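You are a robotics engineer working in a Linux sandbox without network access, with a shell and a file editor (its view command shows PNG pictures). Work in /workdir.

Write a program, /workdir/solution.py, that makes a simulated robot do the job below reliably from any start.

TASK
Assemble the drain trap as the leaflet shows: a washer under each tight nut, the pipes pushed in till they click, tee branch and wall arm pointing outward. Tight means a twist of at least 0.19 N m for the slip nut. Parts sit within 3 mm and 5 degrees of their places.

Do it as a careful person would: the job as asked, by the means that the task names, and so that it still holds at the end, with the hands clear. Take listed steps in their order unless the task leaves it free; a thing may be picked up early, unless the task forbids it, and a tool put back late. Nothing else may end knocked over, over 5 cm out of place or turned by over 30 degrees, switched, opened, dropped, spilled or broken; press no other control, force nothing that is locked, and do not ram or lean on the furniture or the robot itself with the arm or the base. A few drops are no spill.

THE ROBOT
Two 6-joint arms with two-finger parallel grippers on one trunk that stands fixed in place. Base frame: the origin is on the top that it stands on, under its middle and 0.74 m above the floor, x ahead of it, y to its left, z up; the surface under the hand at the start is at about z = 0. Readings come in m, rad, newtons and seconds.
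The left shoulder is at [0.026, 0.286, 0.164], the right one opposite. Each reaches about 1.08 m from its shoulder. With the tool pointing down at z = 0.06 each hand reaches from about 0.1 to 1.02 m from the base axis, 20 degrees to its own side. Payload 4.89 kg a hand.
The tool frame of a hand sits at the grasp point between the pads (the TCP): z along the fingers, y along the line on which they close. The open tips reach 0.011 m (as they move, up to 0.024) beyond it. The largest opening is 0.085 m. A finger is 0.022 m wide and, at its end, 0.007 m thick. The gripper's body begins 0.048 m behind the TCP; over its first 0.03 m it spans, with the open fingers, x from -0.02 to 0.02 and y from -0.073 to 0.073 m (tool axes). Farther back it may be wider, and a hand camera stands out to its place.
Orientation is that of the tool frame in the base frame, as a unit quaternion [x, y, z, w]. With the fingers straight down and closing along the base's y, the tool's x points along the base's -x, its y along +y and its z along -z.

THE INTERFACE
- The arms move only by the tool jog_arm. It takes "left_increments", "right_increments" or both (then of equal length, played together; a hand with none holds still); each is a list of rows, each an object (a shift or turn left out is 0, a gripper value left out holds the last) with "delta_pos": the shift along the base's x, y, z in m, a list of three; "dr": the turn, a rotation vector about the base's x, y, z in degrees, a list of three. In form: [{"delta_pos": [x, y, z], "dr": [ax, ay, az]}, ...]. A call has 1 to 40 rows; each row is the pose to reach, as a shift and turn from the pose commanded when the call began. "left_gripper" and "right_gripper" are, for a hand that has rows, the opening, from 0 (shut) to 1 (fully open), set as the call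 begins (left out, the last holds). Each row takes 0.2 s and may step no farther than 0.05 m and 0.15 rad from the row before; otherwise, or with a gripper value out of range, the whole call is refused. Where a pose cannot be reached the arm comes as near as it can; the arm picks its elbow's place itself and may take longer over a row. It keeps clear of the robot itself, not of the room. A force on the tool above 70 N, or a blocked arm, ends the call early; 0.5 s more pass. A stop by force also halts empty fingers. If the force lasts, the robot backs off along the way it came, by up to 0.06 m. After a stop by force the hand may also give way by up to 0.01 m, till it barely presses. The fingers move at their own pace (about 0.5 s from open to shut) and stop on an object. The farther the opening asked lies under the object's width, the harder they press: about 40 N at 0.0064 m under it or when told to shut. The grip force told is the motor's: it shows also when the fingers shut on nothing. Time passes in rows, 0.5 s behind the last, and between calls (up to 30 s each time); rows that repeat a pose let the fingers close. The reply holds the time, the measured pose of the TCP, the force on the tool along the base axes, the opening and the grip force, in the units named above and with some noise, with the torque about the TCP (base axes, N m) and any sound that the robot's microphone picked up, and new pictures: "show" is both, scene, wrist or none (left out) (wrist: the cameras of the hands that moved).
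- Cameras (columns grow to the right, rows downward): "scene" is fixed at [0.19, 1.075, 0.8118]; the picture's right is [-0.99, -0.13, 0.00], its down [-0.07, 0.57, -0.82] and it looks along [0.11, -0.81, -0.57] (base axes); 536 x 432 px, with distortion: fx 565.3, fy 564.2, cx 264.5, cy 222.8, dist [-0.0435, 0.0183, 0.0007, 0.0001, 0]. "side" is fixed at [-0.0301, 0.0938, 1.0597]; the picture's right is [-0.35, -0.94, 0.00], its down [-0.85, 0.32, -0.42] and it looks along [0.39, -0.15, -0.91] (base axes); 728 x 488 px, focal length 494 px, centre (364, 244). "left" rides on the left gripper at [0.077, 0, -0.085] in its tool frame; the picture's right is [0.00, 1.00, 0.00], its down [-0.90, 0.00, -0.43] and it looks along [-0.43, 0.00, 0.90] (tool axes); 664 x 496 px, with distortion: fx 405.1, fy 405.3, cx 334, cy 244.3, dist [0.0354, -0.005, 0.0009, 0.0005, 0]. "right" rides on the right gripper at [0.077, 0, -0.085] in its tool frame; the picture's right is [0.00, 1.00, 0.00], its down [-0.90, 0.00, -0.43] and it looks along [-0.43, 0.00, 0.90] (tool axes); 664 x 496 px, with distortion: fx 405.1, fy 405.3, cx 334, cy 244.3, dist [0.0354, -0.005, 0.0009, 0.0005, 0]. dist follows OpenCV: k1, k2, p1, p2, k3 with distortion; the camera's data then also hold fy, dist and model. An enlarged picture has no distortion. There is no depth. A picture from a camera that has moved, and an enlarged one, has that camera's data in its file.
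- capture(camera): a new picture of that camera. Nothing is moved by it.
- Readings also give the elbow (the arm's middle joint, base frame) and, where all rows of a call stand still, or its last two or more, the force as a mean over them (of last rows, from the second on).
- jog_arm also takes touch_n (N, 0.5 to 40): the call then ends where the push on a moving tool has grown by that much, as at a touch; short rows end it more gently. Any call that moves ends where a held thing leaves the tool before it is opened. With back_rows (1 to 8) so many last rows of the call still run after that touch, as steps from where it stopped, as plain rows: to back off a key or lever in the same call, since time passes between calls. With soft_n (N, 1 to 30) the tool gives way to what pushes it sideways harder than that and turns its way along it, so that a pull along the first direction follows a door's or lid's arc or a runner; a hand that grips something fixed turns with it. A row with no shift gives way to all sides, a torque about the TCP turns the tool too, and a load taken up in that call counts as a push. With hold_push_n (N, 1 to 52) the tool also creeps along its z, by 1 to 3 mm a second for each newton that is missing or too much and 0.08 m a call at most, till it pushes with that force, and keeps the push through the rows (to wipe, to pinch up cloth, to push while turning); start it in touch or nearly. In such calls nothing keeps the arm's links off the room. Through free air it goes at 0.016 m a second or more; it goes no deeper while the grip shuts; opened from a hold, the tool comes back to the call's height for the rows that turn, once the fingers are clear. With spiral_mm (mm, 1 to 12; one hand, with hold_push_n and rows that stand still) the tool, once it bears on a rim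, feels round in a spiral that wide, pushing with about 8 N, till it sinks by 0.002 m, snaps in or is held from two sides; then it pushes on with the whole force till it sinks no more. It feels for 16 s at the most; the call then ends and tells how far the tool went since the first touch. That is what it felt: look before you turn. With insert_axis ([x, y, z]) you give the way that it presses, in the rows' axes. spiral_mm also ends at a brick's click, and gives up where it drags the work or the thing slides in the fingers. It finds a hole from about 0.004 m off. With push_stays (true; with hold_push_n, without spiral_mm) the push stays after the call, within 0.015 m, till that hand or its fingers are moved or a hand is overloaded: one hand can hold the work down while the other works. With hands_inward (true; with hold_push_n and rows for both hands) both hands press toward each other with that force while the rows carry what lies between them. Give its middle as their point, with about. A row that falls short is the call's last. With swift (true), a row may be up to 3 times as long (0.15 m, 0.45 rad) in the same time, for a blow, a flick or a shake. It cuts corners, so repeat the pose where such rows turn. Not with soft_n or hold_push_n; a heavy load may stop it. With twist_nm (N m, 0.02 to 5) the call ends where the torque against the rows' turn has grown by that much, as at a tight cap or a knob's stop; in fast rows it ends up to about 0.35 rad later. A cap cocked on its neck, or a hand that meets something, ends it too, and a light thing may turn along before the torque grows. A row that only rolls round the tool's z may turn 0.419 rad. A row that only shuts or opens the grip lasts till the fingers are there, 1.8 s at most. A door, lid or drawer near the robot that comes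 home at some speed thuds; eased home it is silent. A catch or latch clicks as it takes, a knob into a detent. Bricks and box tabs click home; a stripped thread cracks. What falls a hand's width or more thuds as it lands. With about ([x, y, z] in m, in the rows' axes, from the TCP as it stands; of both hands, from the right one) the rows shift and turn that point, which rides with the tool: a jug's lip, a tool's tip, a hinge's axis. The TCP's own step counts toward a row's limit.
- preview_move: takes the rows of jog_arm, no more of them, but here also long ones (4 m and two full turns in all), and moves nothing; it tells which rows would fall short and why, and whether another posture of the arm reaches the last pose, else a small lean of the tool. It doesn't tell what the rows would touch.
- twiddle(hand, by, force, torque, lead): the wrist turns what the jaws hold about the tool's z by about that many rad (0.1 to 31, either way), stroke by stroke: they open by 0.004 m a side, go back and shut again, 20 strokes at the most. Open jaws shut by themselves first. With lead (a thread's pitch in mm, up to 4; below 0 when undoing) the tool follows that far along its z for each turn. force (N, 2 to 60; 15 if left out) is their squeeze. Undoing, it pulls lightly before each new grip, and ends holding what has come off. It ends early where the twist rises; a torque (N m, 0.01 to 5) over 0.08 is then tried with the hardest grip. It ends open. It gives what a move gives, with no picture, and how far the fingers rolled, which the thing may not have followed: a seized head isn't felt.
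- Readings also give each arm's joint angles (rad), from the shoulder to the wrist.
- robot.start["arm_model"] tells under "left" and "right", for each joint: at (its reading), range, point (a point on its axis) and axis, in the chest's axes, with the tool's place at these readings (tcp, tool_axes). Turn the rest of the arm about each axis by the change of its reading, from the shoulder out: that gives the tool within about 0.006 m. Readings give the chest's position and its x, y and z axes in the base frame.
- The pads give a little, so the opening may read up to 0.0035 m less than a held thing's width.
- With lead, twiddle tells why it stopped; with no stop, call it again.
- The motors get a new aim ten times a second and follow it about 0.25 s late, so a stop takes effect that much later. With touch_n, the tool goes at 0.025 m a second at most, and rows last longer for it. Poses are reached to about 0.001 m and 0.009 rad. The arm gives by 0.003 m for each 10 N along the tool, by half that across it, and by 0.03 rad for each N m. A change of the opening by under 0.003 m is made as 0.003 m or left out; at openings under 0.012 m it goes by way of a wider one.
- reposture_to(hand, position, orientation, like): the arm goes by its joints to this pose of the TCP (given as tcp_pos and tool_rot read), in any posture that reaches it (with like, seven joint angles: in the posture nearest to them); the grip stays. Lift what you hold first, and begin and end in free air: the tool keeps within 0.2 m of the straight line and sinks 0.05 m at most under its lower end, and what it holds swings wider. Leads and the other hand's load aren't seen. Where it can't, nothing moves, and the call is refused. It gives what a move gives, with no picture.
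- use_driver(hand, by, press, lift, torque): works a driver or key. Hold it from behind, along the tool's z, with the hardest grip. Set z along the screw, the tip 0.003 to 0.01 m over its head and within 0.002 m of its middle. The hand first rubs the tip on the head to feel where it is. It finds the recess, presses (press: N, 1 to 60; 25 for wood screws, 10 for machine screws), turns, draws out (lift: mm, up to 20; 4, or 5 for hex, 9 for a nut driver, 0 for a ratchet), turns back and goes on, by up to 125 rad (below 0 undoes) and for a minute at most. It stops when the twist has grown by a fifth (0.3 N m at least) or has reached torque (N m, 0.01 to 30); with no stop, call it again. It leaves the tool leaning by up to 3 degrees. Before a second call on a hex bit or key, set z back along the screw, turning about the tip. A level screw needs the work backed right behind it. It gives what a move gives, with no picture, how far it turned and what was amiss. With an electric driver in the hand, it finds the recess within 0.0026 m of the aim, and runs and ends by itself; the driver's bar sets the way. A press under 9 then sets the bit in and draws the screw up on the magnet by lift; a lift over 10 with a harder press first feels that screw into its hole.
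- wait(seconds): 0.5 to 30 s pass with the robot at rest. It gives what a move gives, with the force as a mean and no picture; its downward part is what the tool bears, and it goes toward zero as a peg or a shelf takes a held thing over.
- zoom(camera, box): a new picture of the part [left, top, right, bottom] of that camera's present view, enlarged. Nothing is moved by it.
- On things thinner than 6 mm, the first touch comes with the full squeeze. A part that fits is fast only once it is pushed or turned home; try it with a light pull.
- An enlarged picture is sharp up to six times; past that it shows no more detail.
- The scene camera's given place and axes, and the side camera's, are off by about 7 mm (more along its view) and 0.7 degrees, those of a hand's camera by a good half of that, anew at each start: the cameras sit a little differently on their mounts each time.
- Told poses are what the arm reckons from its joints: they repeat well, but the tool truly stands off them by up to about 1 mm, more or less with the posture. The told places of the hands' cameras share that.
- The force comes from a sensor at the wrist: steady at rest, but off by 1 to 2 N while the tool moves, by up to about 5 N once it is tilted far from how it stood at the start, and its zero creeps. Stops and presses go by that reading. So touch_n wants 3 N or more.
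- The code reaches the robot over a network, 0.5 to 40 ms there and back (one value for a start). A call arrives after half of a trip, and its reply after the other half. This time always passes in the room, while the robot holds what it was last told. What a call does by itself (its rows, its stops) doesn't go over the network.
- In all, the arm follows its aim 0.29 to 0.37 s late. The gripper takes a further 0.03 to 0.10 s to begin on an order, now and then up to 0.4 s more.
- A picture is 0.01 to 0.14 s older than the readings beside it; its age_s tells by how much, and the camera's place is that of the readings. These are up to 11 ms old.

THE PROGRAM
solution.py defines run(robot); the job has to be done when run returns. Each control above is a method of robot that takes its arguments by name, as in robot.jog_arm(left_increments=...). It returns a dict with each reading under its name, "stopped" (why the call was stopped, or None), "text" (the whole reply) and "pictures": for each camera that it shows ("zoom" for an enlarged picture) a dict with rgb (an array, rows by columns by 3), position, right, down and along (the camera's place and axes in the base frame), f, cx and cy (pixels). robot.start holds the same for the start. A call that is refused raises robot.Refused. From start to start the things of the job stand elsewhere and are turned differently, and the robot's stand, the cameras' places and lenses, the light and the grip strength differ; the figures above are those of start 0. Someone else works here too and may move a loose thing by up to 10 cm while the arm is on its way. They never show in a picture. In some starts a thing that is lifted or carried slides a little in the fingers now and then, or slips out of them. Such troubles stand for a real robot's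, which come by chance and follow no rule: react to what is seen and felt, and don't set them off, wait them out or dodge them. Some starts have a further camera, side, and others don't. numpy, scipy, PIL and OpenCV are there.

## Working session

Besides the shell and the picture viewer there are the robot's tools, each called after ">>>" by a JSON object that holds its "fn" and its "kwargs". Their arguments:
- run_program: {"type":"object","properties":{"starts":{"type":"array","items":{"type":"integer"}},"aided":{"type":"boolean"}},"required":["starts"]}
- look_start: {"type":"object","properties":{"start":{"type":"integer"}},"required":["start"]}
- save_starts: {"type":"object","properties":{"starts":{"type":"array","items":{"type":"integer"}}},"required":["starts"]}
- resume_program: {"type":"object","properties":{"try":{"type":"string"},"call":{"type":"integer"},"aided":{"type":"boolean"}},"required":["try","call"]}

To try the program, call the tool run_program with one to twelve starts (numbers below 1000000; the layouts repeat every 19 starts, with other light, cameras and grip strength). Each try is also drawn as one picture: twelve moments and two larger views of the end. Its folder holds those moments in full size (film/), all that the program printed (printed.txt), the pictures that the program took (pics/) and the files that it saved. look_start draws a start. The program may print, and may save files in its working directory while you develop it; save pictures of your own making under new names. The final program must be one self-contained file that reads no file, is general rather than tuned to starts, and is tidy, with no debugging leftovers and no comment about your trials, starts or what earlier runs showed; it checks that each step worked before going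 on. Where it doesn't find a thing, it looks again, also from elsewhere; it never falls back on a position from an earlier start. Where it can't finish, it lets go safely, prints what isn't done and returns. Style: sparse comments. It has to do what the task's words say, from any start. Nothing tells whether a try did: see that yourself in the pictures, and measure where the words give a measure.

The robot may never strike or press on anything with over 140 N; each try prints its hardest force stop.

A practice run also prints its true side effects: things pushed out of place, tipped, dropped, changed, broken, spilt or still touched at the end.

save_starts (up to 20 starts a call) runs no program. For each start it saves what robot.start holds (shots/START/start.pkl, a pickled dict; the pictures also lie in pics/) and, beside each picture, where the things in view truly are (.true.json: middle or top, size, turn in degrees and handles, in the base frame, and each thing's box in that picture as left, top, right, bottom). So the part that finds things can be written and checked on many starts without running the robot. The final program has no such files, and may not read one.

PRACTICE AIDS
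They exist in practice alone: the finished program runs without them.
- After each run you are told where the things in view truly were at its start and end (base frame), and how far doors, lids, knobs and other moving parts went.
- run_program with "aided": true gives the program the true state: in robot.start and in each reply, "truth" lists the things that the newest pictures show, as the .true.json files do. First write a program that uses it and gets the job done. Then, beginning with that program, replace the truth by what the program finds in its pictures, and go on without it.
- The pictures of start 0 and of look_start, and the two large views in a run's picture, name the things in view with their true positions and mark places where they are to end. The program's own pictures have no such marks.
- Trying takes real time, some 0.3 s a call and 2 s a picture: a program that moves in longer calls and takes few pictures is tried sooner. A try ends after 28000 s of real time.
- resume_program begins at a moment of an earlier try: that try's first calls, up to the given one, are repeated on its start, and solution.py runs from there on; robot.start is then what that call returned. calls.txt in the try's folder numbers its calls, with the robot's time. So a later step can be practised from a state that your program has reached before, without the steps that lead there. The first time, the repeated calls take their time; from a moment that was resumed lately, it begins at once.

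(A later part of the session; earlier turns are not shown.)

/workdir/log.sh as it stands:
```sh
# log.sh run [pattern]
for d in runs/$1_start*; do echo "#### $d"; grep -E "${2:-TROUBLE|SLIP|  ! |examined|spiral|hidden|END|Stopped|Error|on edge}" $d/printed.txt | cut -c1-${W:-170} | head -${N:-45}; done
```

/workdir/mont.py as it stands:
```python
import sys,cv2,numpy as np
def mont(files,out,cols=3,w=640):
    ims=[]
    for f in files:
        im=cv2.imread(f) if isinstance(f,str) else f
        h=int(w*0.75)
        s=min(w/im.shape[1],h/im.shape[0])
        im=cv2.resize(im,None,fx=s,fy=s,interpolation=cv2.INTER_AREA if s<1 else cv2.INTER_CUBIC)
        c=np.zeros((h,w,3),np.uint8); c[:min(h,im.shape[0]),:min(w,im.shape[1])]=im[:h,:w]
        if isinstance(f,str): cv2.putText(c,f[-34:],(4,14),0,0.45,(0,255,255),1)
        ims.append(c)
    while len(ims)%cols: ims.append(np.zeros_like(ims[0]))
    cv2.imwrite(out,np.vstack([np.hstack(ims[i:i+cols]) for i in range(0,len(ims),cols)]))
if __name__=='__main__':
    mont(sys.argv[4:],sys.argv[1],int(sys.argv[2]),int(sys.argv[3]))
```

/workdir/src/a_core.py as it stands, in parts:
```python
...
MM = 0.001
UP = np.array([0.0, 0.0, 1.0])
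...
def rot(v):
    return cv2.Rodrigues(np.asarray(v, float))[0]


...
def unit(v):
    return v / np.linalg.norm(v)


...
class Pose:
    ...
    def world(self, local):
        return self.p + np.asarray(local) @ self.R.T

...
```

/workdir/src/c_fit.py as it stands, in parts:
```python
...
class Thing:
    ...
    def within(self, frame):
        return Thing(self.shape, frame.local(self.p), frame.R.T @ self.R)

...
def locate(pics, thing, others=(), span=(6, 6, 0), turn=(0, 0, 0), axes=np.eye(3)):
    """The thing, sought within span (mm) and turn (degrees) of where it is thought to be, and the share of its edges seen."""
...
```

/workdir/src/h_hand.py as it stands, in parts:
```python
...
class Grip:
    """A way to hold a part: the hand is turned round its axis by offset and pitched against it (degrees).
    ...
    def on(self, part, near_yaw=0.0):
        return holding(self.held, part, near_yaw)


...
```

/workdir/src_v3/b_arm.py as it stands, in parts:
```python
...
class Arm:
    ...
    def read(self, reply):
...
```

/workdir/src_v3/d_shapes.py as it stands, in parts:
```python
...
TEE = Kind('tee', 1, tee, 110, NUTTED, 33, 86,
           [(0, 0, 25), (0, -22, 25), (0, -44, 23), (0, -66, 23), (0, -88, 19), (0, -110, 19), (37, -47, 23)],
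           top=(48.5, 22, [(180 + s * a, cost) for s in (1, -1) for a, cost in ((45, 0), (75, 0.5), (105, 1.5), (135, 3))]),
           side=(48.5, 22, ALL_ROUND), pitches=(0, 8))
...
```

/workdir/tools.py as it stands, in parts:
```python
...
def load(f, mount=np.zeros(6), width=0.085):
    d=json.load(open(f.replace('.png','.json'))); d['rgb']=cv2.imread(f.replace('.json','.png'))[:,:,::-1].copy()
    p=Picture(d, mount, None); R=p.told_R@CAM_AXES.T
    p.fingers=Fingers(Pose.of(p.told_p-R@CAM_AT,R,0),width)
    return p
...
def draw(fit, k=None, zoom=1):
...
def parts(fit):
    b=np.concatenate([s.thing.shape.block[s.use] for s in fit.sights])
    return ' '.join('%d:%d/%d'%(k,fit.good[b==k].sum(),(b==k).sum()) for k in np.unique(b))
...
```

>>> {"fn": "run_program", "kwargs": {"starts": [1,4,9,2]}}

```text
start 1: the program ran to its end; ended at 2327 s after 998 calls; force stops 0; side effects: none; picture: runs/025_start1/film.png
truly, at the start (base frame, m): clamped trap bend middle [0.304, -0.002, 0.059], turned 84.0 degrees; slip washer middle [0.225, 0.329, 0.009], turned -92.0 degrees; slip washer middle [0.222, 0.257, 0.009], turned -92.0 degrees; slip washer middle [0.22, 0.185, 0.009], turned -92.0 degrees; slip nut middle [0.214, -0.226, 0.014], turned -77.0 degrees; slip nut middle [0.231, -0.303, 0.014], turned -77.0 degrees; baffle tee middle [0.316, 0.288, 0.059], turned -92.0 degrees; wall arm middle [0.32, -0.271, 0.059], turned -77.0 degrees; slip nut middle [0.248, -0.38, 0.014], turned -77.0 degrees; tailpiece middle [0.313, 0.184, 0.047], turned -92.0 degrees; drain trap leaflet middle [0.52, -0.297, 0.133], turned -92.0 degrees; blue work t-shirt middle [0.527, 0.099, 0.04], its own corners (two of the hem, then the upper outer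 ends) [[0.41, 0.109, 0.002], [0.538, 0.117, 0.002], [0.426, -0.005, 0.002], [0.454, 0.169, 0.001]], the middle of its top edge [0.661, 0.075, 0.005], 13% lying open; folded work t-shirt middle [0.529, -0.671, 0.037], turned -89.0 degrees; folded work t-shirt middle [0.546, -0.666, 0.017], turned -91.0 degrees; slip washer tray middle [0.27, 0.256, 0.015], turned -92.0 degrees; disposer motor leaflet middle [0.629, 0.345, 0.813], turned -90.0 degrees
truly, at the end (base frame, m): clamped trap bend middle [0.302, -0.001, 0.059], turned 83.0 degrees; slip washer middle [0.225, 0.329, 0.009], turned -92.0 degrees; slip washer middle [0.307, 0.045, 0.12], turned -134.0 degrees; slip washer middle [0.297, -0.047, 0.12], turned -93.0 degrees; slip nut middle [0.214, -0.226, 0.014], turned -77.0 degrees; slip nut middle [0.297, -0.047, 0.117], turned -52.0 degrees; baffle tee middle [0.296, -0.06, 0.149], turned 84.0 degrees; wall arm middle [0.314, 0.102, 0.15], turned 83.0 degrees; slip nut middle [0.307, 0.044, 0.117], turned -90.0 degrees; tailpiece middle [0.313, 0.184, 0.047], turned -92.0 degrees; slip washer tray middle [0.27, 0.256, 0.015], turned -92.0 degrees; blue work t-shirt middle [0.527, 0.098, 0.04], its own corners (two of the hem, then the upper outer ends) [[0.409, 0.107, 0.002], [0.538, 0.117, 0.002], [0.427, -0.007, 0.001], [0.454, 0.169, 0.001]], the middle of its top edge [0.661, 0.075, 0.005], 13% lying open; grinding chamber leaflet middle [0.629, -0.115, 0.813], turned -90.0 degrees
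 s0.24
  glance wall arm [ 500.1 -420.6   94.8] y137.1 t0.0 s0.32 -> [ 514.8 -429.9   87. ] y128.2 t6.9 s0.28
  glance wall arm [317.3 -37.1  22. ] y-82.5 t90.0 s0.00 -> [314.8 -32.5  42.2] y-86.1 t91.8 s0.18
  glance wall arm [ 270.7 -170.9   22. ] y75.0 t90.0 s0.00 -> [ 273.1 -175.5   14. ] y72.4 t73.3 s0.19
  glance wall arm [ 354.2 -259.6   22. ] y-172.5 t90.0 s0.00 -> [ 343.5 -264.5   -1.8] y-176.3 t106.7 s0.20
  glance wall arm [302.  166.1  94.7] y36.3 t0.0 s0.31 -> [306.9 177.8  77.2] y41.5 t1.1 s0.29
 board [301.8  -2.6 118.6] y83.4 t0.0 s0.83
 placed [306.8  43.5 187.8] y83.5 t0.9 s0.80 off [ 0.1 -0.3 -0. ]
take wall arm [307.2  43.8 235. ] y83.4 l[-0.1  0.1] part [307.1  42.4 187. ] y83.6 t0.0 s0.85
take wall arm [307.4  42.7 172.1] y83.8 l[-0.1  0.1] part [306.9  42.5 186.9] y84.2 t0.0 s0.39
TROUBLE t2319 the wall arm is not to be found
Stopped because the wall arm is not to be found. Not done: wall arm, washer on the tee, nut on the tee, tailpiece.
END 4 t2327 real 2073

start 4: the program ran to its end; ended at 1193 s after 544 calls; force stops 0; side effects: none; picture: runs/025_start4/film.png
truly, at the start (base frame, m): clamped trap bend middle [0.17, -0.09, 0.059], turned 1.0 degrees; slip washer middle [0.197, 0.277, 0.009], turned -89.0 degrees; slip washer middle [0.199, 0.205, 0.009], turned -89.0 degrees; slip washer middle [0.201, 0.133, 0.009], turned -89.0 degrees; slip nut middle [0.201, -0.289, 0.014], turned -86.0 degrees; slip nut middle [0.206, -0.368, 0.014], turned -86.0 degrees; baffle tee middle [0.291, 0.241, 0.059], turned -89.0 degrees; wall arm middle [0.299, -0.349, 0.059], turned -86.0 degrees; slip nut middle [0.212, -0.447, 0.014], turned -86.0 degrees; tailpiece middle [0.294, 0.138, 0.047], turned -89.0 degrees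; drain trap leaflet middle [0.484, -0.338, 0.133], turned -92.0 degrees; blue work t-shirt middle [0.477, 0.048, 0.04], its own corners (two of the hem, then the upper outer ends) [[0.36, 0.058, 0.002], [0.488, 0.067, 0.002], [0.376, -0.056, 0.002], [0.404, 0.119, 0.001]], the middle of its top edge [0.611, 0.024, 0.005], 13% lying open; slip nut tray middle [0.25, -0.365, 0.038], turned -86.0 degrees
truly, at the end (base frame, m): clamped trap bend middle [0.169, -0.089, 0.059], turned 1.0 degrees; slip washer middle [0.196, 0.289, 0.009], turned -90.0 degrees; slip washer middle [0.216, -0.088, 0.12], turned -109.0 degrees; slip washer middle [0.123, -0.09, 0.12], turned -110.0 degrees; slip nut middle [0.123, -0.09, 0.117], turned -80.0 degrees; slip nut middle [0.215, -0.088, 0.117], turned -120.0 degrees; baffle tee middle [-0.023, -0.167, 0.022], turned 82.0 degrees; wall arm middle [0.299, -0.349, 0.059], turned -86.0 degrees; slip nut middle [0.212, -0.447, 0.014], turned -86.0 degrees; tailpiece middle [0.294, 0.138, 0.047], turned -89.0 degrees; slip washer tray middle [0.247, 0.206, 0.015], turned -89.0 degrees; grinding chamber leaflet middle [0.579, -0.165, 0.813], turned -90.0 degrees; blue work t-shirt middle [0.477, 0.048, 0.04], its own corners (two of the hem, then the upper outer ends) [[0.36, 0.058, 0.002], [0.488, 0.067, 0.002], [0.376, -0.056, 0.002], [0.404, 0.119, 0.001]], the middle of its top edge [0.611, 0.024, 0.005], 13% lying open
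s0.00 -> [119.3 -99.1 194. ] y-178.6 t3.5 s0.30
 board [168.  -89.1 118.8] y1.0 t0.0 s0.90
TROUBLE t931 the tee is not to be found
  glance tee [123.  -91.4 204.8] y-178.5 t0.0 s0.00 -> [119.2 -97.9 193.5] y-178.5 t2.2 s0.28
 board [168.3 -89.3 118.8] y1.1 t0.0 s0.88
TROUBLE t994 the tee is not to be found
  glance tee [123.  -91.4 204.8] y-178.5 t0.0 s0.00 -> [119.1 -97.5 191.3] y-178.8 t2.8 s0.21
 board [167.9 -89.  118.8] y1.1 t0.0 s0.80
TROUBLE t1059 the tee is not to be found
  glance tee [123.  -91.4 204.8] y-178.5 t0.0 s0.00 -> [119.1 -98.2 194. ] y-178.8 t2.0 s0.28
 board [168.2 -89.  118.8] y1.1 t0.0 s0.86
TROUBLE t1125 the tee is not to be found
  glance tee [123.  -91.4 204.8] y-178.5 t0.0 s0.00 -> [119. -98. 193.] y-178.7 t2.0 s0.29
 board [168.3 -89.1 118.8] y1.0 t0.0 s0.89
TROUBLE t1188 the tee is not to be found
Stopped because the tee is not to be found. Not done: tee, room for the wall arm, wall arm, washer on the tee, nut on the tee, tailpiece.
END 6 t1194 real 864

start 9: the program ran to its end; ended at 998 s after 452 calls; force stops 0; side effects: none; picture: runs/025_start9/film.png
truly, at the start (base frame, m): clamped trap bend middle [0.273, 0.008, 0.059], turned 167.0 degrees; slip washer middle [0.228, 0.34, 0.009], turned -90.0 degrees; slip washer middle [0.228, 0.268, 0.009], turned -90.0 degrees; slip washer middle [0.228, 0.196, 0.009], turned -90.0 degrees; slip nut middle [0.241, -0.251, 0.014], turned -82.0 degrees; slip nut middle [0.252, -0.329, 0.014], turned -82.0 degrees; baffle tee middle [0.321, 0.301, 0.059], turned -90.0 degrees; wall arm middle [0.343, -0.304, 0.059], turned -82.0 degrees; slip nut middle [0.263, -0.408, 0.014], turned -82.0 degrees; tailpiece middle [0.321, 0.198, 0.047], turned -90.0 degrees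; drain trap leaflet middle [0.53, -0.289, 0.133], turned -88.0 degrees; blue work t-shirt middle [0.527, 0.098, 0.04], its own corners (two of the hem, then the upper outer ends) [[0.41, 0.108, 0.002], [0.538, 0.117, 0.002], [0.426, -0.006, 0.002], [0.454, 0.169, 0.001]], the middle of its top edge [0.661, 0.074, 0.005], 13% lying open; slip washer tray middle [0.276, 0.268, 0.015], turned -90.0 degrees; folded work t-shirt middle [0.529, -0.671, 0.037], turned -89.0 degrees; folded work t-shirt middle [0.546, -0.666, 0.017], turned -91.0 degrees; shirt board middle [0.535, -0.667, 0.004], turned -90.0 degrees
truly, at the end (base frame, m): clamped trap bend middle [0.273, 0.008, 0.059], turned 166.0 degrees; slip washer middle [0.318, -0.003, 0.206], turned -130.0 degrees; slip washer middle [0.228, 0.019, 0.12], turned -102.0 degrees; slip washer middle [0.318, -0.003, 0.12], turned -90.0 degrees; slip nut middle [0.318, -0.002, 0.117], turned -72.0 degrees; slip nut middle [0.229, 0.019, 0.117], turned -98.0 degrees; baffle tee middle [0.331, -0.006, 0.149], turned 167.0 degrees; wall arm middle [0.172, 0.033, 0.149], turned 166.0 degrees; slip nut middle [0.318, -0.002, 0.203], turned -101.0 degrees; tailpiece middle [0.318, -0.002, 0.223], turned 1.0 degrees; slip washer tray middle [0.275, 0.268, 0.015], turned -90.0 degrees; blue work t-shirt middle [0.527, 0.098, 0.04], its own corners (two of the hem, then the upper outer ends) [[0.41, 0.108, 0.002], [0.538, 0.117, 0.002], [0.426, -0.006, 0.002], [0.454, 0.169, 0.001]], the middle of its top edge [0.661, 0.074, 0.005], 13% lying open; grinding chamber leaflet middle [0.629, -0.115, 0.813], turned -90.0 degrees
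d [369.8 192.6  43.2] y-89.2 l[-22.7  30.5] 38.0 [-0.8  0.1  5.7] 33.1
 held [317.1  -4.1 322.9] y-140.1 t0.2 s0.92 change [ 1.9 -1.3 -0.2]
 held [318.2  -2.8 313.5] y-140.1 t0.2 s0.92 change [-0.   0.2  0.3]
  gap [-0.1  0.3  2.6] [-0.1 -3.6  6.8] False
 placed [318.3  -2.8 267.8] y-140.0 t0.2 s0.99 off [-0.   0.4  1.5]
take tailpiece [318.2  -3.6 309.2] y-65.1 l[0.1 0.1] part [318.2  -3.1 268. ] y-140.0 t0.0 s0.93
take tailpiece [318.3  -2.7 274.3] y-65.1 l[0.1 0.1] part [318.2  -3.2 267.7] y-140.0 t0.0 s0.94
 closed [318.5  -2.7 274.5] y-65.1 l[-0.1  0.1] 41.6 [0.1 0.5 1.9] 32.3
  push [318.6  -2.7 274.4] [-0.2  0.7  5.2]
  push [318.7  -2.8 274.4] [-0.3  0.8  7.5]
  push [318.7  -3.  274.3] [ 0.   1.1 12.3]
  push [318.3  -3.1 274.1] [ 1.   1.  14.4]
  push [318.6  -3.7 274. ] [ 0.1  0.7 16.8]
  ! t989 snap |  [318.9  -2.8 273. ] y-65.2 l[-0.3 -0.2]
  push [318.9  -2.8 273. ] [ 1.1  2.  19.1]
 placed [317.9  -2.7 266.6] y-140.0 t0.1 s0.91 off [-0.4  0.1 -1.2]
END 0 t998 real 722

start 2: the program ran to its end; ended at 1140 s after 547 calls; force stops 0; side effects: none; picture: runs/025_start2/film.png
truly, at the start (base frame, m): clamped trap bend middle [0.252, -0.009, 0.059], turned 80.0 degrees; slip washer middle [0.231, 0.332, 0.009], turned -80.0 degrees; slip washer middle [0.243, 0.261, 0.009], turned -80.0 degrees; slip washer middle [0.255, 0.19, 0.009], turned -80.0 degrees; slip nut middle [0.242, -0.247, 0.014], turned -88.0 degrees; slip nut middle [0.244, -0.325, 0.014], turned -88.0 degrees; baffle tee middle [0.329, 0.31, 0.059], turned -80.0 degrees; wall arm middle [0.338, -0.31, 0.059], turned -88.0 degrees; slip nut middle [0.247, -0.404, 0.014], turned -88.0 degrees; tailpiece middle [0.346, 0.207, 0.047], turned -80.0 degrees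; drain trap leaflet middle [0.512, -0.265, 0.133], turned -90.0 degrees; blue work t-shirt middle [0.527, 0.098, 0.04], its own corners (two of the hem, then the upper outer ends) [[0.41, 0.108, 0.002], [0.538, 0.117, 0.002], [0.426, -0.006, 0.002], [0.454, 0.169, 0.001]], the middle of its top edge [0.661, 0.074, 0.005], 13% lying open; slip nut tray middle [0.288, -0.324, 0.038], turned -88.0 degrees; slip washer tray middle [0.29, 0.269, 0.015], turned -80.0 degrees; grinding chamber leaflet middle [0.629, -0.115, 0.813], turned -90.0 degrees
truly, at the end (base frame, m): clamped trap bend middle [0.25, -0.008, 0.059], turned 79.0 degrees; slip washer middle [0.241, -0.053, 0.206], turned -79.0 degrees; slip washer middle [0.258, 0.037, 0.12], turned -101.0 degrees; slip washer middle [0.241, -0.053, 0.12], turned -120.0 degrees; slip nut middle [0.241, -0.053, 0.117], turned -83.0 degrees; slip nut middle [0.241, -0.053, 0.203], turned -83.0 degrees; baffle tee middle [0.239, -0.066, 0.149], turned 79.0 degrees; wall arm middle [0.269, 0.094, 0.149], turned 79.0 degrees; slip nut middle [0.258, 0.037, 0.117], turned -87.0 degrees; tailpiece middle [0.241, -0.053, 0.223], turned -113.0 degrees; slip washer tray middle [0.29, 0.269, 0.015], turned -80.0 degrees; grinding chamber leaflet middle [0.629, -0.115, 0.813], turned -90.0 degrees; blue work t-shirt middle [0.53, 0.095, 0.034], its own corners (two of the hem, then the upper outer ends) [[0.407, 0.109, 0.002], [0.538, 0.116, 0.002], [0.426, -0.009, 0.006], [0.454, 0.169, 0.001]], the middle of its top edge [0.661, 0.074, 0.005], 14% lying open
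ece [239.6 -53.6 301.8] y-63.3 l[ 0.1 -0.9] part [239.9 -53.4 267.6] y71.7 t0.9 s0.92
take tailpiece [239.7 -53.9 273.6] y-63.3 l[ 0.1 -0.9] part [239.7 -53.6 267.3] y71.7 t0.9 s0.85
 closed [239.7 -53.8 273.8] y-63.3 l[ 0.1 -0.9] 43.6 [-0.3 -0.2  0.8] 42.1
 seat [ 273.  -100.3  327. ] y-55.0 l[0.1 0.1] [239.3 -52.9 204.7] y0.0 t0.0 s0.70 change [-0.1 -0.2 -0.2]
 held [ 271.7 -100.2  321. ] y80.0 t0.7 s0.95 change [ 0.6 -1.  -0.4]
 held [239.2 -53.1 312.3] y79.9 t0.3 s0.97 change [-0.1  0.   0.2]
  gap [-0.1 -0.1  3.1] [-0.  -0.5 -0.3] False
  push [240.4 -53.  273.9] [-0.1 -0.8 -0.1]
  push [240.5 -53.1 273.7] [-0.5 -0.6  5. ]
  push [240.5 -53.2 273.7] [-0.7 -0.3  7.4]
  push [240.7 -53.4 273.6] [-0.8 -0.1  9.7]
  push [240.8 -53.4 273.5] [-0.8 -0.6 13.8]
  push [241.3 -54.2 273.3] [-0.9  0.3 16.1]
  ! t1131 snap |  [241.2 -53.5 272.5] y-54.9 l[-0.5 -0.7]
  push [241.2 -53.5 272.5] [-1.4  0.6 18. ]
 placed [239.7 -52.9 266.7] y80.0 t0.3 s0.92 off [0.3 0.  1. ]
END 0 t1140 real 920
```

```bash
cd /workdir && sed -i "s/'\\\\n' + ' ' \* 1500/'\\\\n' + '.' * 1500/" src/i_job.py && grep -n "1500" src/i_job.py; N=26 W=150 bash log.sh 025
```

```text
302:    note('END', len(steps), 't%.0f real %.0f' % (job.arm.reply['clock'], time.time() - t0), '\n' + '.' * 1500)  #DEV
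#### runs/025_start1
TROUBLE t131 the slip nut is not to be found
  examined slip nut [299.4 -51.4  99.7] y-120.0 t12.1 s0.29
  examined slip nut [ 230.9 -304.4   25.3] y0.0 t0.9 s0.59
TROUBLE t183 the slip nut is not to be found
  examined slip nut [300.4 -51.6 113.1] y-0.0 t23.1 s0.27
  examined slip nut [ 247.9 -381.5   24.6] y0.0 t0.3 s0.68
SLIP slip nut [298.6 -48.9 154.7] y-64.5 l[0.1 0.2]
TROUBLE t281 the arm was stopped on its way
  examined slip nut [298.4 -49.6 133.4] y0.0 t0.6 s0.64
TROUBLE t424 the washer is not to be found
  examined washer [212.1 206.7  14.5] y-0.0 t0.7 s0.83
  ! t648 snap |  [297.  -46.8 204.7] y39.0 l[-0.   0.5]
  ! t680 thud |  [313.7  72.2 227.1] y71.2 l[-6.7  1. ]
SLIP wall arm [313.9  72.1 227.2] y71.2 l[-6.7  1. ]
TROUBLE t682 the arm was stopped on its way
  examined wall arm [464.9  37.3  45.9] y122.9 t71.6 s0.77
TROUBLE t810 the wall arm is not to be found
  examined wall arm [307.4  43.6 186.8] y83.6 t0.8 s0.71
  examined wall arm [327.9 113.1  49.1] y178.0 t16.3 s0.23
TROUBLE t969 the wall arm is not to be found
  examined wall arm [307.1  43.5 186.8] y83.5 t0.5 s0.78
  examined wall arm [162.2 119.1  31.4] y-2.2 t1.3 s0.32
TROUBLE t1127 the wall arm is not to be found
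  examined wall arm [307.   43.5 186.8] y83.5 t0.8 s0.71
TROUBLE t1274 the wall arm is not to be found
  examined wall arm [307.1  43.7 187.4] y83.5 t0.9 s0.73
#### runs/025_start2
SLIP slip nut [ 245.5 -404.7   65.3] y-45.2 l[-0.2 -0.2]
TROUBLE t280 the arm was stopped on its way
  examined slip nut [ 244.5 -405.1   24.4] y0.0 t0.8 s0.77
  ! t464 thud |  [287.1 -20.7 259.2] y34.3 l[0.5 0.2]
SLIP tee [287.1 -20.6 259.2] y34.3 l[0.5 0.2]
TROUBLE t465 the arm was stopped on its way
  examined tee [447.7  48.4  27.7] y72.0 t86.6 s0.59
  ! t611 snap |  [241.  -52.5 204.7] y34.8 l[ 0.5 -0.1]
  ! t641 thud |  [277.6  36.3 224.6] y51.6 l[ 0.2 -0.2]
SLIP wall arm [277.6  36.3 224.6] y51.4 l[ 0.3 -0.3]
TROUBLE t642 the arm was stopped on its way
  examined wall arm [291.7 -78.3  60.9] y79.9 t5.3 s0.36
  examined wall arm [312.2  23.4  40.4] y-100.2 t6.5 s0.37
  examined wall arm [480.7  44.4  28.9] y-167.5 t98.3 s0.68
  ! t868 snap |  [257.9  36.9 171.5] y79.7 l[-0.2  0.1]
SLIP washer [240.6 -51.7 237.6] y-50.2 l[13.3 11.3]
TROUBLE t902 the arm was stopped on its way
  examined washer [240.  -52.7 211.3] y0.0 t0.9 s0.68
SLIP tailpiece [240.4 -52.4 318.5] y-55.4 l[0.5 0.1]
TROUBLE t1078 the arm was stopped on its way
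  examined tailpiece [239.6 -53.3 268. ] y71.7 t0.9 s0.95
  ! t1131 snap |  [241.2 -53.5 272.5] y-54.9 l[-0.5 -0.7]
END 0 t1140 real 920 
#### runs/025_start4
SLIP slip nut [ 202.3 -366.7   52. ] y-15.0 l[2.  7.8]
TROUBLE t296 the arm was stopped on its way
  examined slip nut [219.9 -91.1 117.6] y0.0 t11.1 s0.30
  examined slip nut [ 205.2 -367.5   25.2] y0.0 t1.0 s0.71
  ! t486 thud |  [273.  190.  249.1] y-31.4 l[ 0.2 -0.2]
SLIP tee [273.  190.  249.1] y-31.4 l[ 0.2 -0.2]
TROUBLE t487 the arm was stopped on its way
  examined tee [271.9 371.6  26.8] y-79.4 t88.3 s0.72
TROUBLE t560 the fingers cannot get round the tee
TROUBLE t610 the tee is askew in the fingers
TROUBLE t613 the tee is askew in the fingers
TROUBLE t646 the tee is not to be found
  examined tee [201.9 371.   31.5] y-17.4 t95.1 s0.68
TROUBLE t802 the tee is not to be found
TROUBLE t866 the tee is not to be found
TROUBLE t931 the tee is not to be found
TROUBLE t994 the tee is not to be found
TROUBLE t1059 the tee is not to be found
TROUBLE t1125 the tee is not to be found
TROUBLE t1188 the tee is not to be found
Stopped because the tee is not to be found. Not done: tee, room for the wall arm, wall arm, washer on the tee, nut on the tee, tailpiece.
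END 6 t1194 real 864 
#### runs/025_start9
  ! t413 snap |  [317.2  -2.7 208.5] y-148.3 l[ 1.6 -2.5]
SLIP wall arm [ 320.8 -220.5  215.3] y-91.6 l[-0.3  0. ]
TROUBLE t440 the arm was stopped on its way
  examined wall arm [ 436.4 -379.4   38.4] y-122.1 t81.3 s0.89
  ! t597 snap |  [229.6  19.6 169.9] y-193.3 l[ 0.1 -0.2]
SLIP slip nut [ 262.8 -405.4  140.3] y-60.0 l[-0.1  0.2]
TROUBLE t655 the arm was stopped on its way
  examined slip nut [ 261.5 -405.6   25.7] y0.0 t0.8 s0.75
  ! t880 thud |  [335.6  58.6 327.7] y-60.2 l[ 0.  -0.2]
SLIP tailpiece [335.6  58.7 327.6] y-60.2 l[-0.2 -0. ]
TROUBLE t882 the arm was stopped on its way
  examined tailpiece [318.6  -1.4 258.3] y158.6 t4.7 s0.42
  examined tailpiece [365.8 221.4  32.2] y173.7 t89.4 s0.86
  ! t989 snap |  [318.9  -2.8 273. ] y-65.2 l[-0.3 -0.2]
END 0 t998 real 722 
```

View /workdir/runs/025_start4/film.png

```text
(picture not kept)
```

```bash
cd /workdir && sed -n '/examined tee \[271/,/TROUBLE t802/p' runs/025_start4/printed.txt | cut -c1-200 | grep -v "  no " | head -60; echo; sed -n '1,/TROUBLE t183/p' runs/025_start1/printed.txt | cut -c1-150 | grep -E "\?|^   [a-z]|  no|TROUBLE" | head -40
```

```text
  examined tee [271.9 371.6  26.8] y-79.4 t88.3 s0.72
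 board [168.  -88.7 118.8] y1.1 t0.0 s0.82
take tee [269.8 365.2 175.3] y-161.7 l[22.4 29.4] part [272.6 371.7  25.9] y-79.5 t88.5 s0.67
 short 4.469122474939829 [-2.9  2.5  2.2] [-0.12, -0.34, -0.07]
take tee [270.7 365.9 174.9] y-161.9 l[22.  29.4] part [270.9 373.1  25.7] y-78.3 t88.5 s0.70
TROUBLE t560 the fingers cannot get round the tee
 board [169.2 -88.2 118.8] y1.0 t0.0 s0.93
take tee [268.9 374.1 169.2] y187.4 l[-18.6  20.2] part [271.2 373.6  25.4] y-78.0 t89.6 s0.63
take tee [268.1 376.2  35.9] y188.6 l[-19.4  21.4] part [269.3 372.7  25.4] y-78.1 t88.6 s0.71
 closed [265.6 374.9  36.3] y188.4 l[-19.3  20.5] 50.1 [-0.2  0.8  1.3] 27.9
 held [120.9 -73.3 244.4] y-177.8 t32.9 s0.38 change [-21.8   1.6  -9.1]
TROUBLE t610 the tee is askew in the fingers
 held [122.7 -85.6 267.7] y-178.6 t1.1 s0.40 change [ 4.7  0.6 -8.8]
TROUBLE t613 the tee is askew in the fingers
 held [294.7 228.4 258.3] y91.9 t0.5 s0.25 change [ 5.   0.4 -7.8]
 held [293.5 227.6 155.7] y91.9 t0.1 s0.26 change [-0.6 -0.2 -2.6]
  gap [0.2 0.  2.7] [-2.8  1.2  1.8] False
 board [168.5 -89.1 118.8] y1.0 t0.0 s0.93
take tee [290.2 227.8 158.9] y-43.3 l[-0.1  0. ] part [291.3 221.3 115.9] y91.2 t0.0 s0.16
TROUBLE t646 the tee is not to be found
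  glance tee [290.3 228.2 114. ] y91.7 t0.0 s0.00 -> [284.1 238.5  79.2] y85.3 t24.2 s0.17
  glance tee [177.4 275.2  22. ] y-7.5 t90.0 s0.00 -> [179.9 268.2  43.3] y-2.0 t79.1 s0.22
  glance tee [270.4 285.3  22. ] y135.0 t90.0 s0.00 -> [269.  278.4  32.6] y130.4 t84.1 s0.15
  glance tee [201.2 374.6  22. ] y-15.0 t90.0 s0.00 -> [202.1 371.   30.6] y-17.5 t94.5 s0.59
  examined tee [201.9 371.   31.5] y-17.4 t95.1 s0.68
 board [168.6 -88.2 118.8] y1.1 t0.0 s0.90
take tee [203.2 360.2 169.9] y-107.6 l[ 2.1 24.9] part [202.  371.7  31.4] y-17.1 t95.9 s0.71
take tee [203.9 361.   42.5] y-107.8 l[ 1.6 25.3] part [202.  370.8  31.5] y-17.1 t94.8 s0.58
 closed [203.9 359.8  42.6] y-107.4 l[ 2.7 24.9] 48.300000000000004 [-1.6  0.8  1.4] 28.2
 held [126.1 -86.2 254.7] y126.0 t36.3 s0.44 change [-5.   1.3 -5.6]
 held [123.3 -90.5 249.7] y121.4 t0.0 s0.52 change [-2.   0.3  1. ]
  gap [-0.8 -0.1  3.5] [-1.4  0.8  2.6] False
 placed [122.9 -93.9 211.4] y120.9 t1.2 s0.11 off [-0.1 -2.5  6.6]
 placed [119.7 -92.8 206.9] y120.7 t1.3 s0.08 off [-3.3 -1.4  2.1]
 placed [121.1 -88.1 202.4] y121.7 t0.9 s0.14 off [-1.9  3.3 -2.4]
TROUBLE t802 the tee is not to be found

     ? washer [218.9 183.5  13.4] y0.0 t0.0 s0.67 [219.7 183.3  14.6] y-0.0 t0.0 s0.95
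     ? tee [316.  272.2 116.1] y88.0 t0.0 s0.62 [315.9 272.3 115.2] y88.1 t0.0 s0.82
     ? washer [223.6 327.4  12.5] y0.0 t0.0 s0.60 [224.5 327.3  13.7] y0.0 t0.0 s0.93
     ? washer [221.5 256.6  12.4] y0.0 t0.0 s0.58 [222.  255.3  13.5] y0.0 t0.0 s0.87
     ? slip nut [314.  165.   26.7] y-0.0 t0.0 s0.50 [313.7 163.5  22.2] y-0.0 t0.0 s0.51
     ? tailpiece [312.6 182.8  88.8] y-0.0 t0.0 s0.40 [312.8 182.2  90. ] y-0.0 t0.0 s0.96
     ? wall arm [322.5 138.   94.5] y177.9 t0.0 s0.33 [322.9 136.7  94.8] y178.0 t0.0 s0.34
     ? wall arm [196.7 145.7  94.1] y-1.7 t0.0 s0.31 [197.9 143.1  94.8] y-1.9 t0.0 s0.32
     ? wall arm [ 306.1 -193.2   94.2] y-81.8 t0.0 s0.45 [ 305.6 -193.    93.8] y-81.5 t0.0 s0.33
     ? slip nut [ 213.7 -228.3   24.7] y0.0 t0.0 s0.44 [ 213.3 -228.4   24. ] y0.0 t0.0 s0.73
     ? tailpiece [ 230.6 -185.1   90.1] y-0.0 t0.0 s0.43 [ 230.7 -183.9   91.6] y-0.0 t0.0 s0.80
     ? wall arm [ 313.8 -290.7   93.1] y93.2 t0.0 s0.32 [ 313.8 -290.6   93. ] y93.2 t0.0 s0.25
     ? wall arm [ 307.2 -214.4   99.4] y-77.4 t0.0 s0.96 [ 307.3 -215.1   96.9] y-77.4 t0.0 s0.98
     ? wall arm [ 335.  -339.4   99.8] y102.4 t0.0 s0.55 [ 334.9 -339.    97.3] y102.5 t0.0 s0.48
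     ? wall arm [ 330.6 -320.6   99.3] y102.3 t0.0 s0.51 [ 330.3 -319.    97.8] y102.4 t0.0 s0.46
     ? tailpiece [ 230.  -231.1   88.8] y0.0 t0.0 s0.45 [ 231.  -232.3   92. ] y-0.0 t0.0 s1.00
     ? tailpiece [ 258.2 -358.2   90.1] y-0.0 t0.0 s0.42 [ 259.1 -358.5   92.1] y-0.0 t0.0 s0.86
     ? tailpiece [ 243.9 -294.8   88.9] y-0.0 t0.0 s0.42 [ 245.  -295.4   92. ] y-0.0 t0.0 s0.93
     ? wall arm [ 441.8 -179.6   91.8] y67.1 t0.0 s0.30 [ 440.6 -180.2   90.8] y68.4 t0.0 s0.23
     ? wall arm [ 426.5 -342.4   94. ] y-43.4 t0.0 s0.30 [ 426.4 -342.4   93.5] y-43.0 t0.0 s0.20
     ? slip nut [ 213.8 -227.2   25.3] y0.0 t0.0 s0.44 [ 213.8 -228.1   22.8] y0.0 t0.0 s0.89
     ? wall arm [ 327.  -288.1   94.1] y106.1 t0.0 s0.42 [ 327.  -287.9   93.4] y106.1 t0.0 s0.27
     ? wall arm [ 319.7 -262.6   94.8] y106.2 t0.0 s0.34 [ 319.7 -262.7   94.6] y106.2 t0.0 s0.21
     ? tailpiece [326.6 275.7  90.7] y0.0 t0.0 s0.37 [324.9 275.7  90.5] y0.0 t0.0 s0.30
     ? slip nut [343.1 277.1  23.5] y0.0 t0.0 s0.28 [340.4 275.6  23. ] y0.0 t0.0 s0.20
   tailpiece [ 231.  -232.3   92. ] y-0.0 t0.0 s1.00
   wall arm [ 307.3 -215.1   96.9] y-77.4 t0.0 s0.98
   washer [219.7 183.3  14.6] y-0.0 t0.0 s0.95
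   washer [224.5 327.3  13.7] y0.0 t0.0 s0.93
   slip nut [ 213.8 -228.1   22.8] y0.0 t0.0 s0.89
   washer [222.  255.3  13.5] y0.0 t0.0 s0.87
   tee [315.9 272.3 115.2] y88.1 t0.0 s0.82
TROUBLE t131 the slip nut is not to be found
TROUBLE t183 the slip nut is not to be found
```

```bash
cd /workdir && grep -n -E "zoom|capture" runs/025_start4/calls.txt | awk '$2>585 && $2<615 || $2>725 && $2<790' | tr '\n' ';'; ls runs/025_start4/pics | grep png | sed -n '95,135p' | tr '\n' ' '
```

```text
260:260 587.4 s zoom;263:263 595.3 s zoom;269:269 609.6 s zoom;273:273 613.4 s zoom;322:322 731.5 s zoom;327:327 736.9 s zoom;330:330 746.2 s capture;345:345 751.9 s zoom;348:348 759.6 s zoom;357:357 775.4 s zoom;359:359 778.7 s zoom;318_zoom.png 327_left.png 330_zoom.png 335_zoom.png 339_left.png 340_zoom.png 344_left.png 345_zoom.png 348_left.png 352_left.png 356_left.png 359_left.png 360_zoom.png 363_zoom.png 368_zoom.png 371_left.png 387_zoom.png 390_zoom.png 399_zoom.png 401_zoom.png 410_zoom.png 413_zoom.png 416_zoom.png 421_zoom.png 425_left.png 428_left.png 432_left.png 436_left.png 439_left.png 442_left.png 445_left.png 450_zoom.png 455_left.png 458_left.png 461_left.png 465_left.png 468_left.png 472_left.png 475_left.png 480_zoom.png 484_left.png 
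```

```bash
cd /workdir && ls runs/025_start4/pics | grep png | sed -n '78,95p' | tr '\n' ' '; P=runs/025_start4/pics; python3 mont.py m1.png 4 400 $P/{282,288,292,295}_zoom.png $P/{387,390,399,401}_zoom.png 2>&1 | tail -1
```

```text
241_left.png 244_zoom.png 247_zoom.png 261_zoom.png 265_left.png 266_zoom.png 270_zoom.png 275_zoom.png 279_left.png 282_zoom.png 286_zoom.png 291_left.png 297_zoom.png 300_zoom.png 307_zoom.png 311_zoom.png 316_zoom.png 318_zoom.png AttributeError: 'NoneType' object has no attribute 'shape'
```

```bash
cd /workdir && P=runs/025_start4/pics; python3 mont.py m1.png 4 400 $P/{297,300,307,311}_zoom.png $P/{387,390,399,401}_zoom.png 2>&1 | tail -1
```

```text
(no output)
```

View /workdir/m1.png

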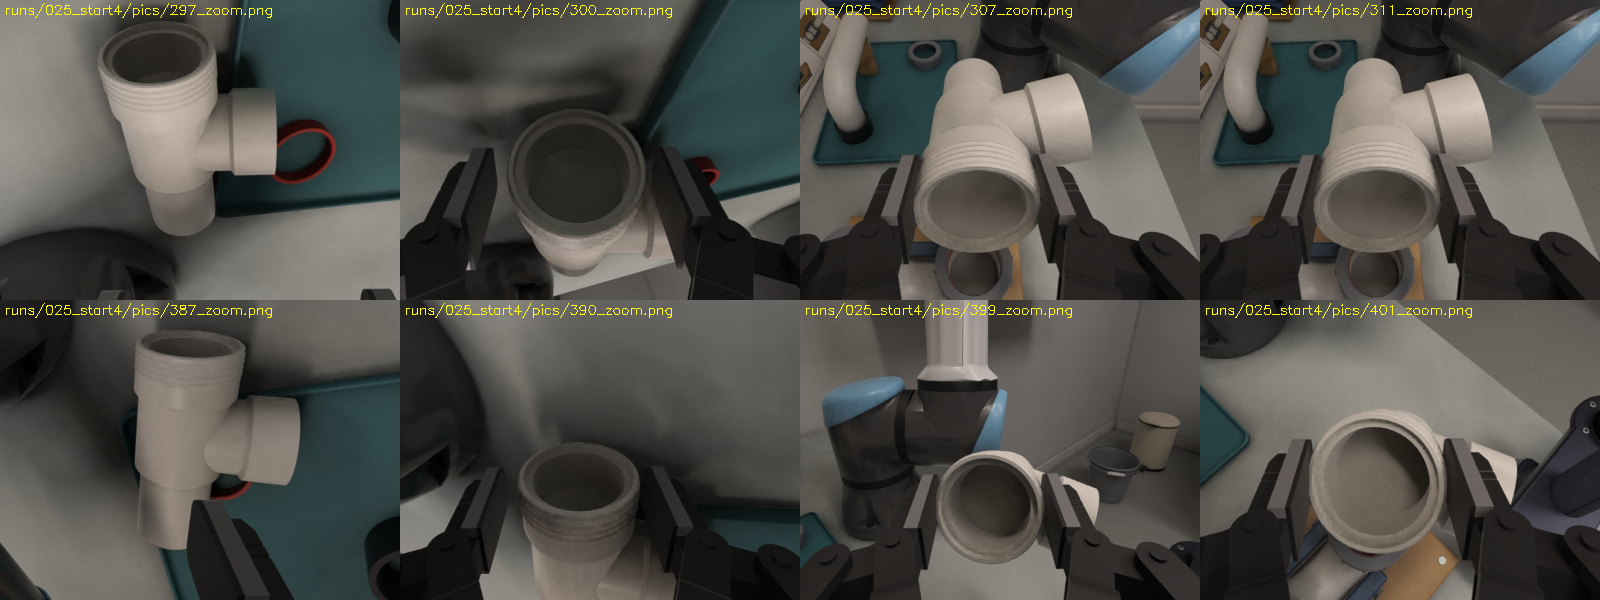

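```bash
cd /workdir && grep calibrated runs/025_start4/printed.txt; sed -n '261,272p' runs/025_start4/calls.txt | tr '\n' ';'; cat > t22.py <<'E'
from tools import *
import re,time
def mount_of(run):
    l=[l for l in open(run+'/printed.txt') if l.startswith('calibrated')][0]
    a,b=re.findall(r'\[([^\]]*)\]',l)[:2]
    return np.array([float(v) for v in a.split()]+[float(v) for v in b.split(',')])*np.array([MM]*3+[np.pi/180]*3)
if __name__=='__main__':
  exec(open('src/h_hand.py').read().split('class Hand')[0])
  run='runs/025_start4'; m=mount_of(run); ims=[]
  for n,w in ((307,.0501),(399,.0483),(401,.0483)):
    pic=load(f'{run}/pics/{n}_zoom.png',m,w); pose=pic.fingers.pose
    g=Grip(TEE,90,65).held; 
    if (g.R[:,0])[1]<0: g=Grip(TEE,-90,65).held
    g=Thing(TEE.fallen,g.p,g.R).on(pose); y=pose.R[:,1]; piv=pose.world([0,0,.011])
    axes = np.stack([unit(np.cross(y, UP)), y, unit(np.cross(np.cross(y, UP), y))], 1)
    res=[]; t0=time.time()
    for a in np.arange(-110,111,10):
        R=rot(y*np.radians(a)); t=Thing(g.shape,piv+R@(g.p-piv),R@g.R)
        f=locate([pic],t,(),(10,1.5,10),(0.7,6,6),axes); res.append((f.share,a,f))
    print(n,' '.join('%d:%.2f'%(a,s) for s,a,f in res),time.time()-t0)
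    f=max(res,key=lambda r:r[0])[2]; print(f.p*1e3,f.tilt,f.yaw,f.within(pose).p*1e3,parts(f.fit)); ims.append(draw(f.fit)[0])
  cv2.imwrite('m1.png',np.hstack([cv2.resize(i,(520,390)) for i in ims]))
E
python3 t22.py
```

```text
calibrated [-1.8 -2.8 -6.3] [-0.08, -0.14, 0.32] [169.  -90.2 118.8] y1.5 t0.0 s0.00 share 0.77
261 588.8 s jog_arm;262 595.3 s jog_arm;263 595.3 s zoom;264 597.1 s jog_arm;265 599.0 s jog_arm;266 601.0 s jog_arm;267 601.1 s preview_move;268 609.6 s jog_arm;269 609.6 s zoom;270 611.6 s jog_arm;271 611.7 s preview_move;272 613.3 s jog_arm;307 -110:0.15 -100:0.17 -90:0.10 -80:0.07 -70:0.06 -60:0.09 -50:0.07 -40:0.13 -30:0.30 -20:0.12 -10:0.27 0:0.41 10:0.25 20:0.20 30:0.37 40:0.33 50:0.34 60:0.17 70:0.58 80:0.31 90:0.20 100:0.17 110:0.19 1.746047019958496
[121.64 -78.07 252.35] 71.7453481549227 -178.15473017635443 [-5.68 -0.05  1.61] 0:37/48 1:0/4 4:12/14 5:4/12 7:0/16 8:0/12 9:5/14 10:9/10 11:9/10 12:15/18
399 -110:0.13 -100:0.13 -90:0.08 -80:0.03 -70:0.06 -60:0.22 -50:0.13 -40:0.11 -30:0.13 -20:0.14 -10:0.19 0:0.35 10:0.53 20:0.37 30:0.43 40:0.43 50:0.30 60:0.25 70:0.17 80:0.14 90:0.12 100:0.12 110:0.17 1.703618049621582
[126.07 -86.77 254.23] 36.27215499630289 135.87334185773605 [4.73 0.12 5.26] 0:27/43 1:10/10 2:10/10 5:1/3 7:1/4 9:0/3
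401 -110:0.16 -100:0.07 -90:0.07 -80:0.07 -70:0.09 -60:0.14 -50:0.15 -40:0.12 -30:0.11 -20:0.11 -10:0.21 0:0.39 10:0.52 20:0.47 30:0.20 40:0.36 50:0.23 60:0.27 70:0.20 80:0.14 90:0.09 100:0.11 110:0.13 1.6396667957305908
[123.11 -90.74 244.05] 3.195760562844343 138.57377336691238 [-0.98  0.18  9.86] 0:31/43 1:7/10 2:10/10 5:1/6 7:0/1 9:1/2
```

View /workdir/m1.png

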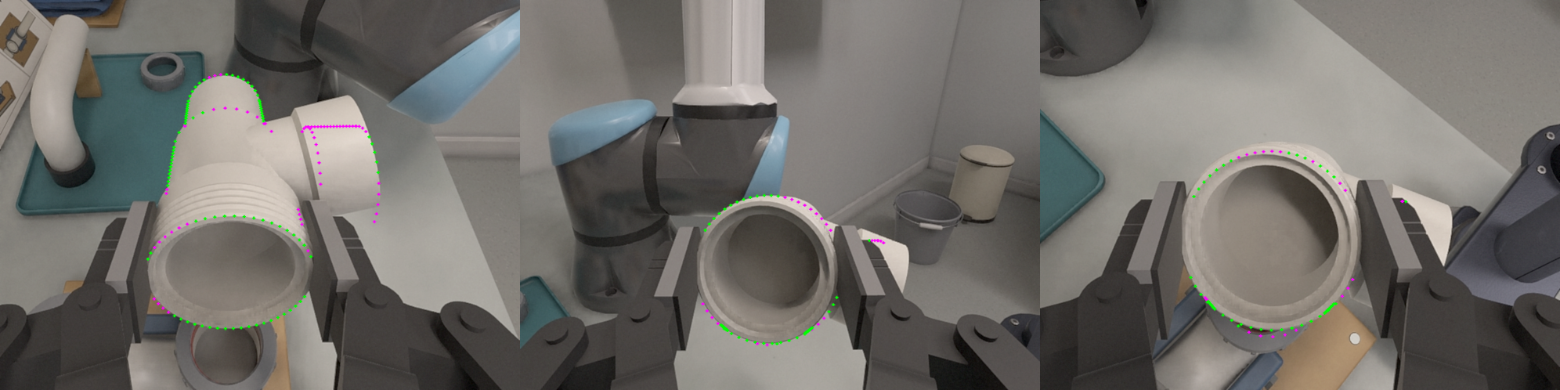

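```bash
cd /workdir && cat > x4.py <<'E'
import numpy as np, cv2
from scipy.spatial.transform import Rotation as Rot
def run(robot):
    r=robot.wait(seconds=0.5)
    R=Rot.from_quat(r['left_tool_rot']).as_matrix()
    body=R@np.array([-np.sin(1.13),0,np.cos(1.13)]); body[2]=0
    def go(d,n=4,**k):
        r=robot.jog_arm(left_increments=[{'delta_pos':list(map(float,np.array(d)*min(1,(i+1)/n)))} for i in range(n+2)],**k)
        print(np.round(r['left_tcp_pos'],4),r['left_grip_width'],r['left_gripper_force'],r['left_wrist_force'],r['left_torque'],r['stopped']); return r
    robot.capture(camera='left')
    go(body*ALONG+np.array([0,0,-DEEP]))
    go([0,0,0],left_gripper=0.038/0.085); robot.capture(camera='left')
    for dz in (0.01,0.025,0.06):
        go([0,0,dz],5); robot.capture(camera='left')
    robot.wait(seconds=5); robot.capture(camera='left')
    print('.'*1500)
ALONG,DEEP=0,0
E
cp x4.py solution.py
```

```text
(no output)
```

>>> {"fn": "resume_program", "kwargs": {"try": "025_start4", "call": 264}}

```text
start 4: the program ran to its end; ended at 614 s after 13 calls; force stops 0; side effects: trap tee is still touched; picture: runs/026_start4/film.png
truly, at the start (base frame, m): clamped trap bend middle [0.17, -0.09, 0.059], turned 1.0 degrees; slip washer middle [0.197, 0.277, 0.009], turned -89.0 degrees; slip washer middle [0.199, 0.205, 0.009], turned -89.0 degrees; slip washer middle [0.201, 0.133, 0.009], turned -89.0 degrees; slip nut middle [0.201, -0.289, 0.014], turned -86.0 degrees; slip nut middle [0.206, -0.368, 0.014], turned -86.0 degrees; baffle tee middle [0.291, 0.241, 0.059], turned -89.0 degrees; wall arm middle [0.299, -0.349, 0.059], turned -86.0 degrees; slip nut middle [0.212, -0.447, 0.014], turned -86.0 degrees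; tailpiece middle [0.294, 0.138, 0.047], turned -89.0 degrees; drain trap leaflet middle [0.484, -0.338, 0.133], turned -92.0 degrees; blue work t-shirt middle [0.477, 0.048, 0.04], its own corners (two of the hem, then the upper outer ends) [[0.36, 0.058, 0.002], [0.488, 0.067, 0.002], [0.376, -0.056, 0.002], [0.404, 0.119, 0.001]], the middle of its top edge [0.611, 0.024, 0.005], 13% lying open; slip nut tray middle [0.25, -0.365, 0.038], turned -86.0 degrees
truly, at the end (base frame, m): clamped trap bend middle [0.169, -0.089, 0.059], turned 1.0 degrees; slip washer middle [0.197, 0.277, 0.009], turned -89.0 degrees; slip washer middle [0.216, -0.088, 0.12], turned -109.0 degrees; slip washer middle [0.123, -0.09, 0.12], turned -110.0 degrees; slip nut middle [0.123, -0.09, 0.117], turned -80.0 degrees; slip nut middle [0.215, -0.088, 0.117], turned -120.0 degrees; baffle tee middle [0.228, 0.345, 0.1], turned 107.0 degrees; wall arm middle [0.299, -0.349, 0.059], turned -86.0 degrees; slip nut middle [0.212, -0.447, 0.014], turned -86.0 degrees; tailpiece middle [0.294, 0.138, 0.047], turned -89.0 degrees; slip washer tray middle [0.247, 0.206, 0.015], turned -89.0 degrees; grinding chamber leaflet middle [0.579, -0.165, 0.813], turned -90.0 degrees; blue work t-shirt middle [0.477, 0.048, 0.04], its own corners (two of the hem, then the upper outer ends) [[0.36, 0.058, 0.002], [0.488, 0.067, 0.002], [0.376, -0.056, 0.002], [0.404, 0.119, 0.001]], the middle of its top edge [0.611, 0.024, 0.005], 13% lying open
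[0.2655 0.375  0.036 ] 0.0624 0.1 [-0.4, 0.5, 0.8] [-0.04, -0.03, 0.02] None
[0.2656 0.375  0.0361] 0.0501 28.3 [-0.2, 0.6, 1.2] [-0.04, -0.03, 0.01] None
[0.2653 0.3748 0.0456] 0.0501 28.1 [-0.8, 0.6, -0.2] [-0.05, -0.11, 0.04] None
[0.2654 0.3748 0.0708] 0.0501 28.0 [-0.8, 0.8, 0.0] [-0.08, -0.1, 0.04] None
[0.2653 0.3747 0.1308] 0.0492 27.4 [-1.0, 1.2, -0.8] [0.0, -0.21, -0.02] None
............................................................................................................................................................................................................................................................................................................................................................................................................................................................................................................................................................................................................................................................................................................................................................................................................................................................................................................................................................................................................................................................................................................................................................................................................................................................................................................................................................................................................................................................................................................................................................
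```

```bash
cd /workdir && python3 mont.py m1.png 3 480 $(ls runs/026_start4/pics/*_left.png | tail -6)
```

```text
(no output)
```

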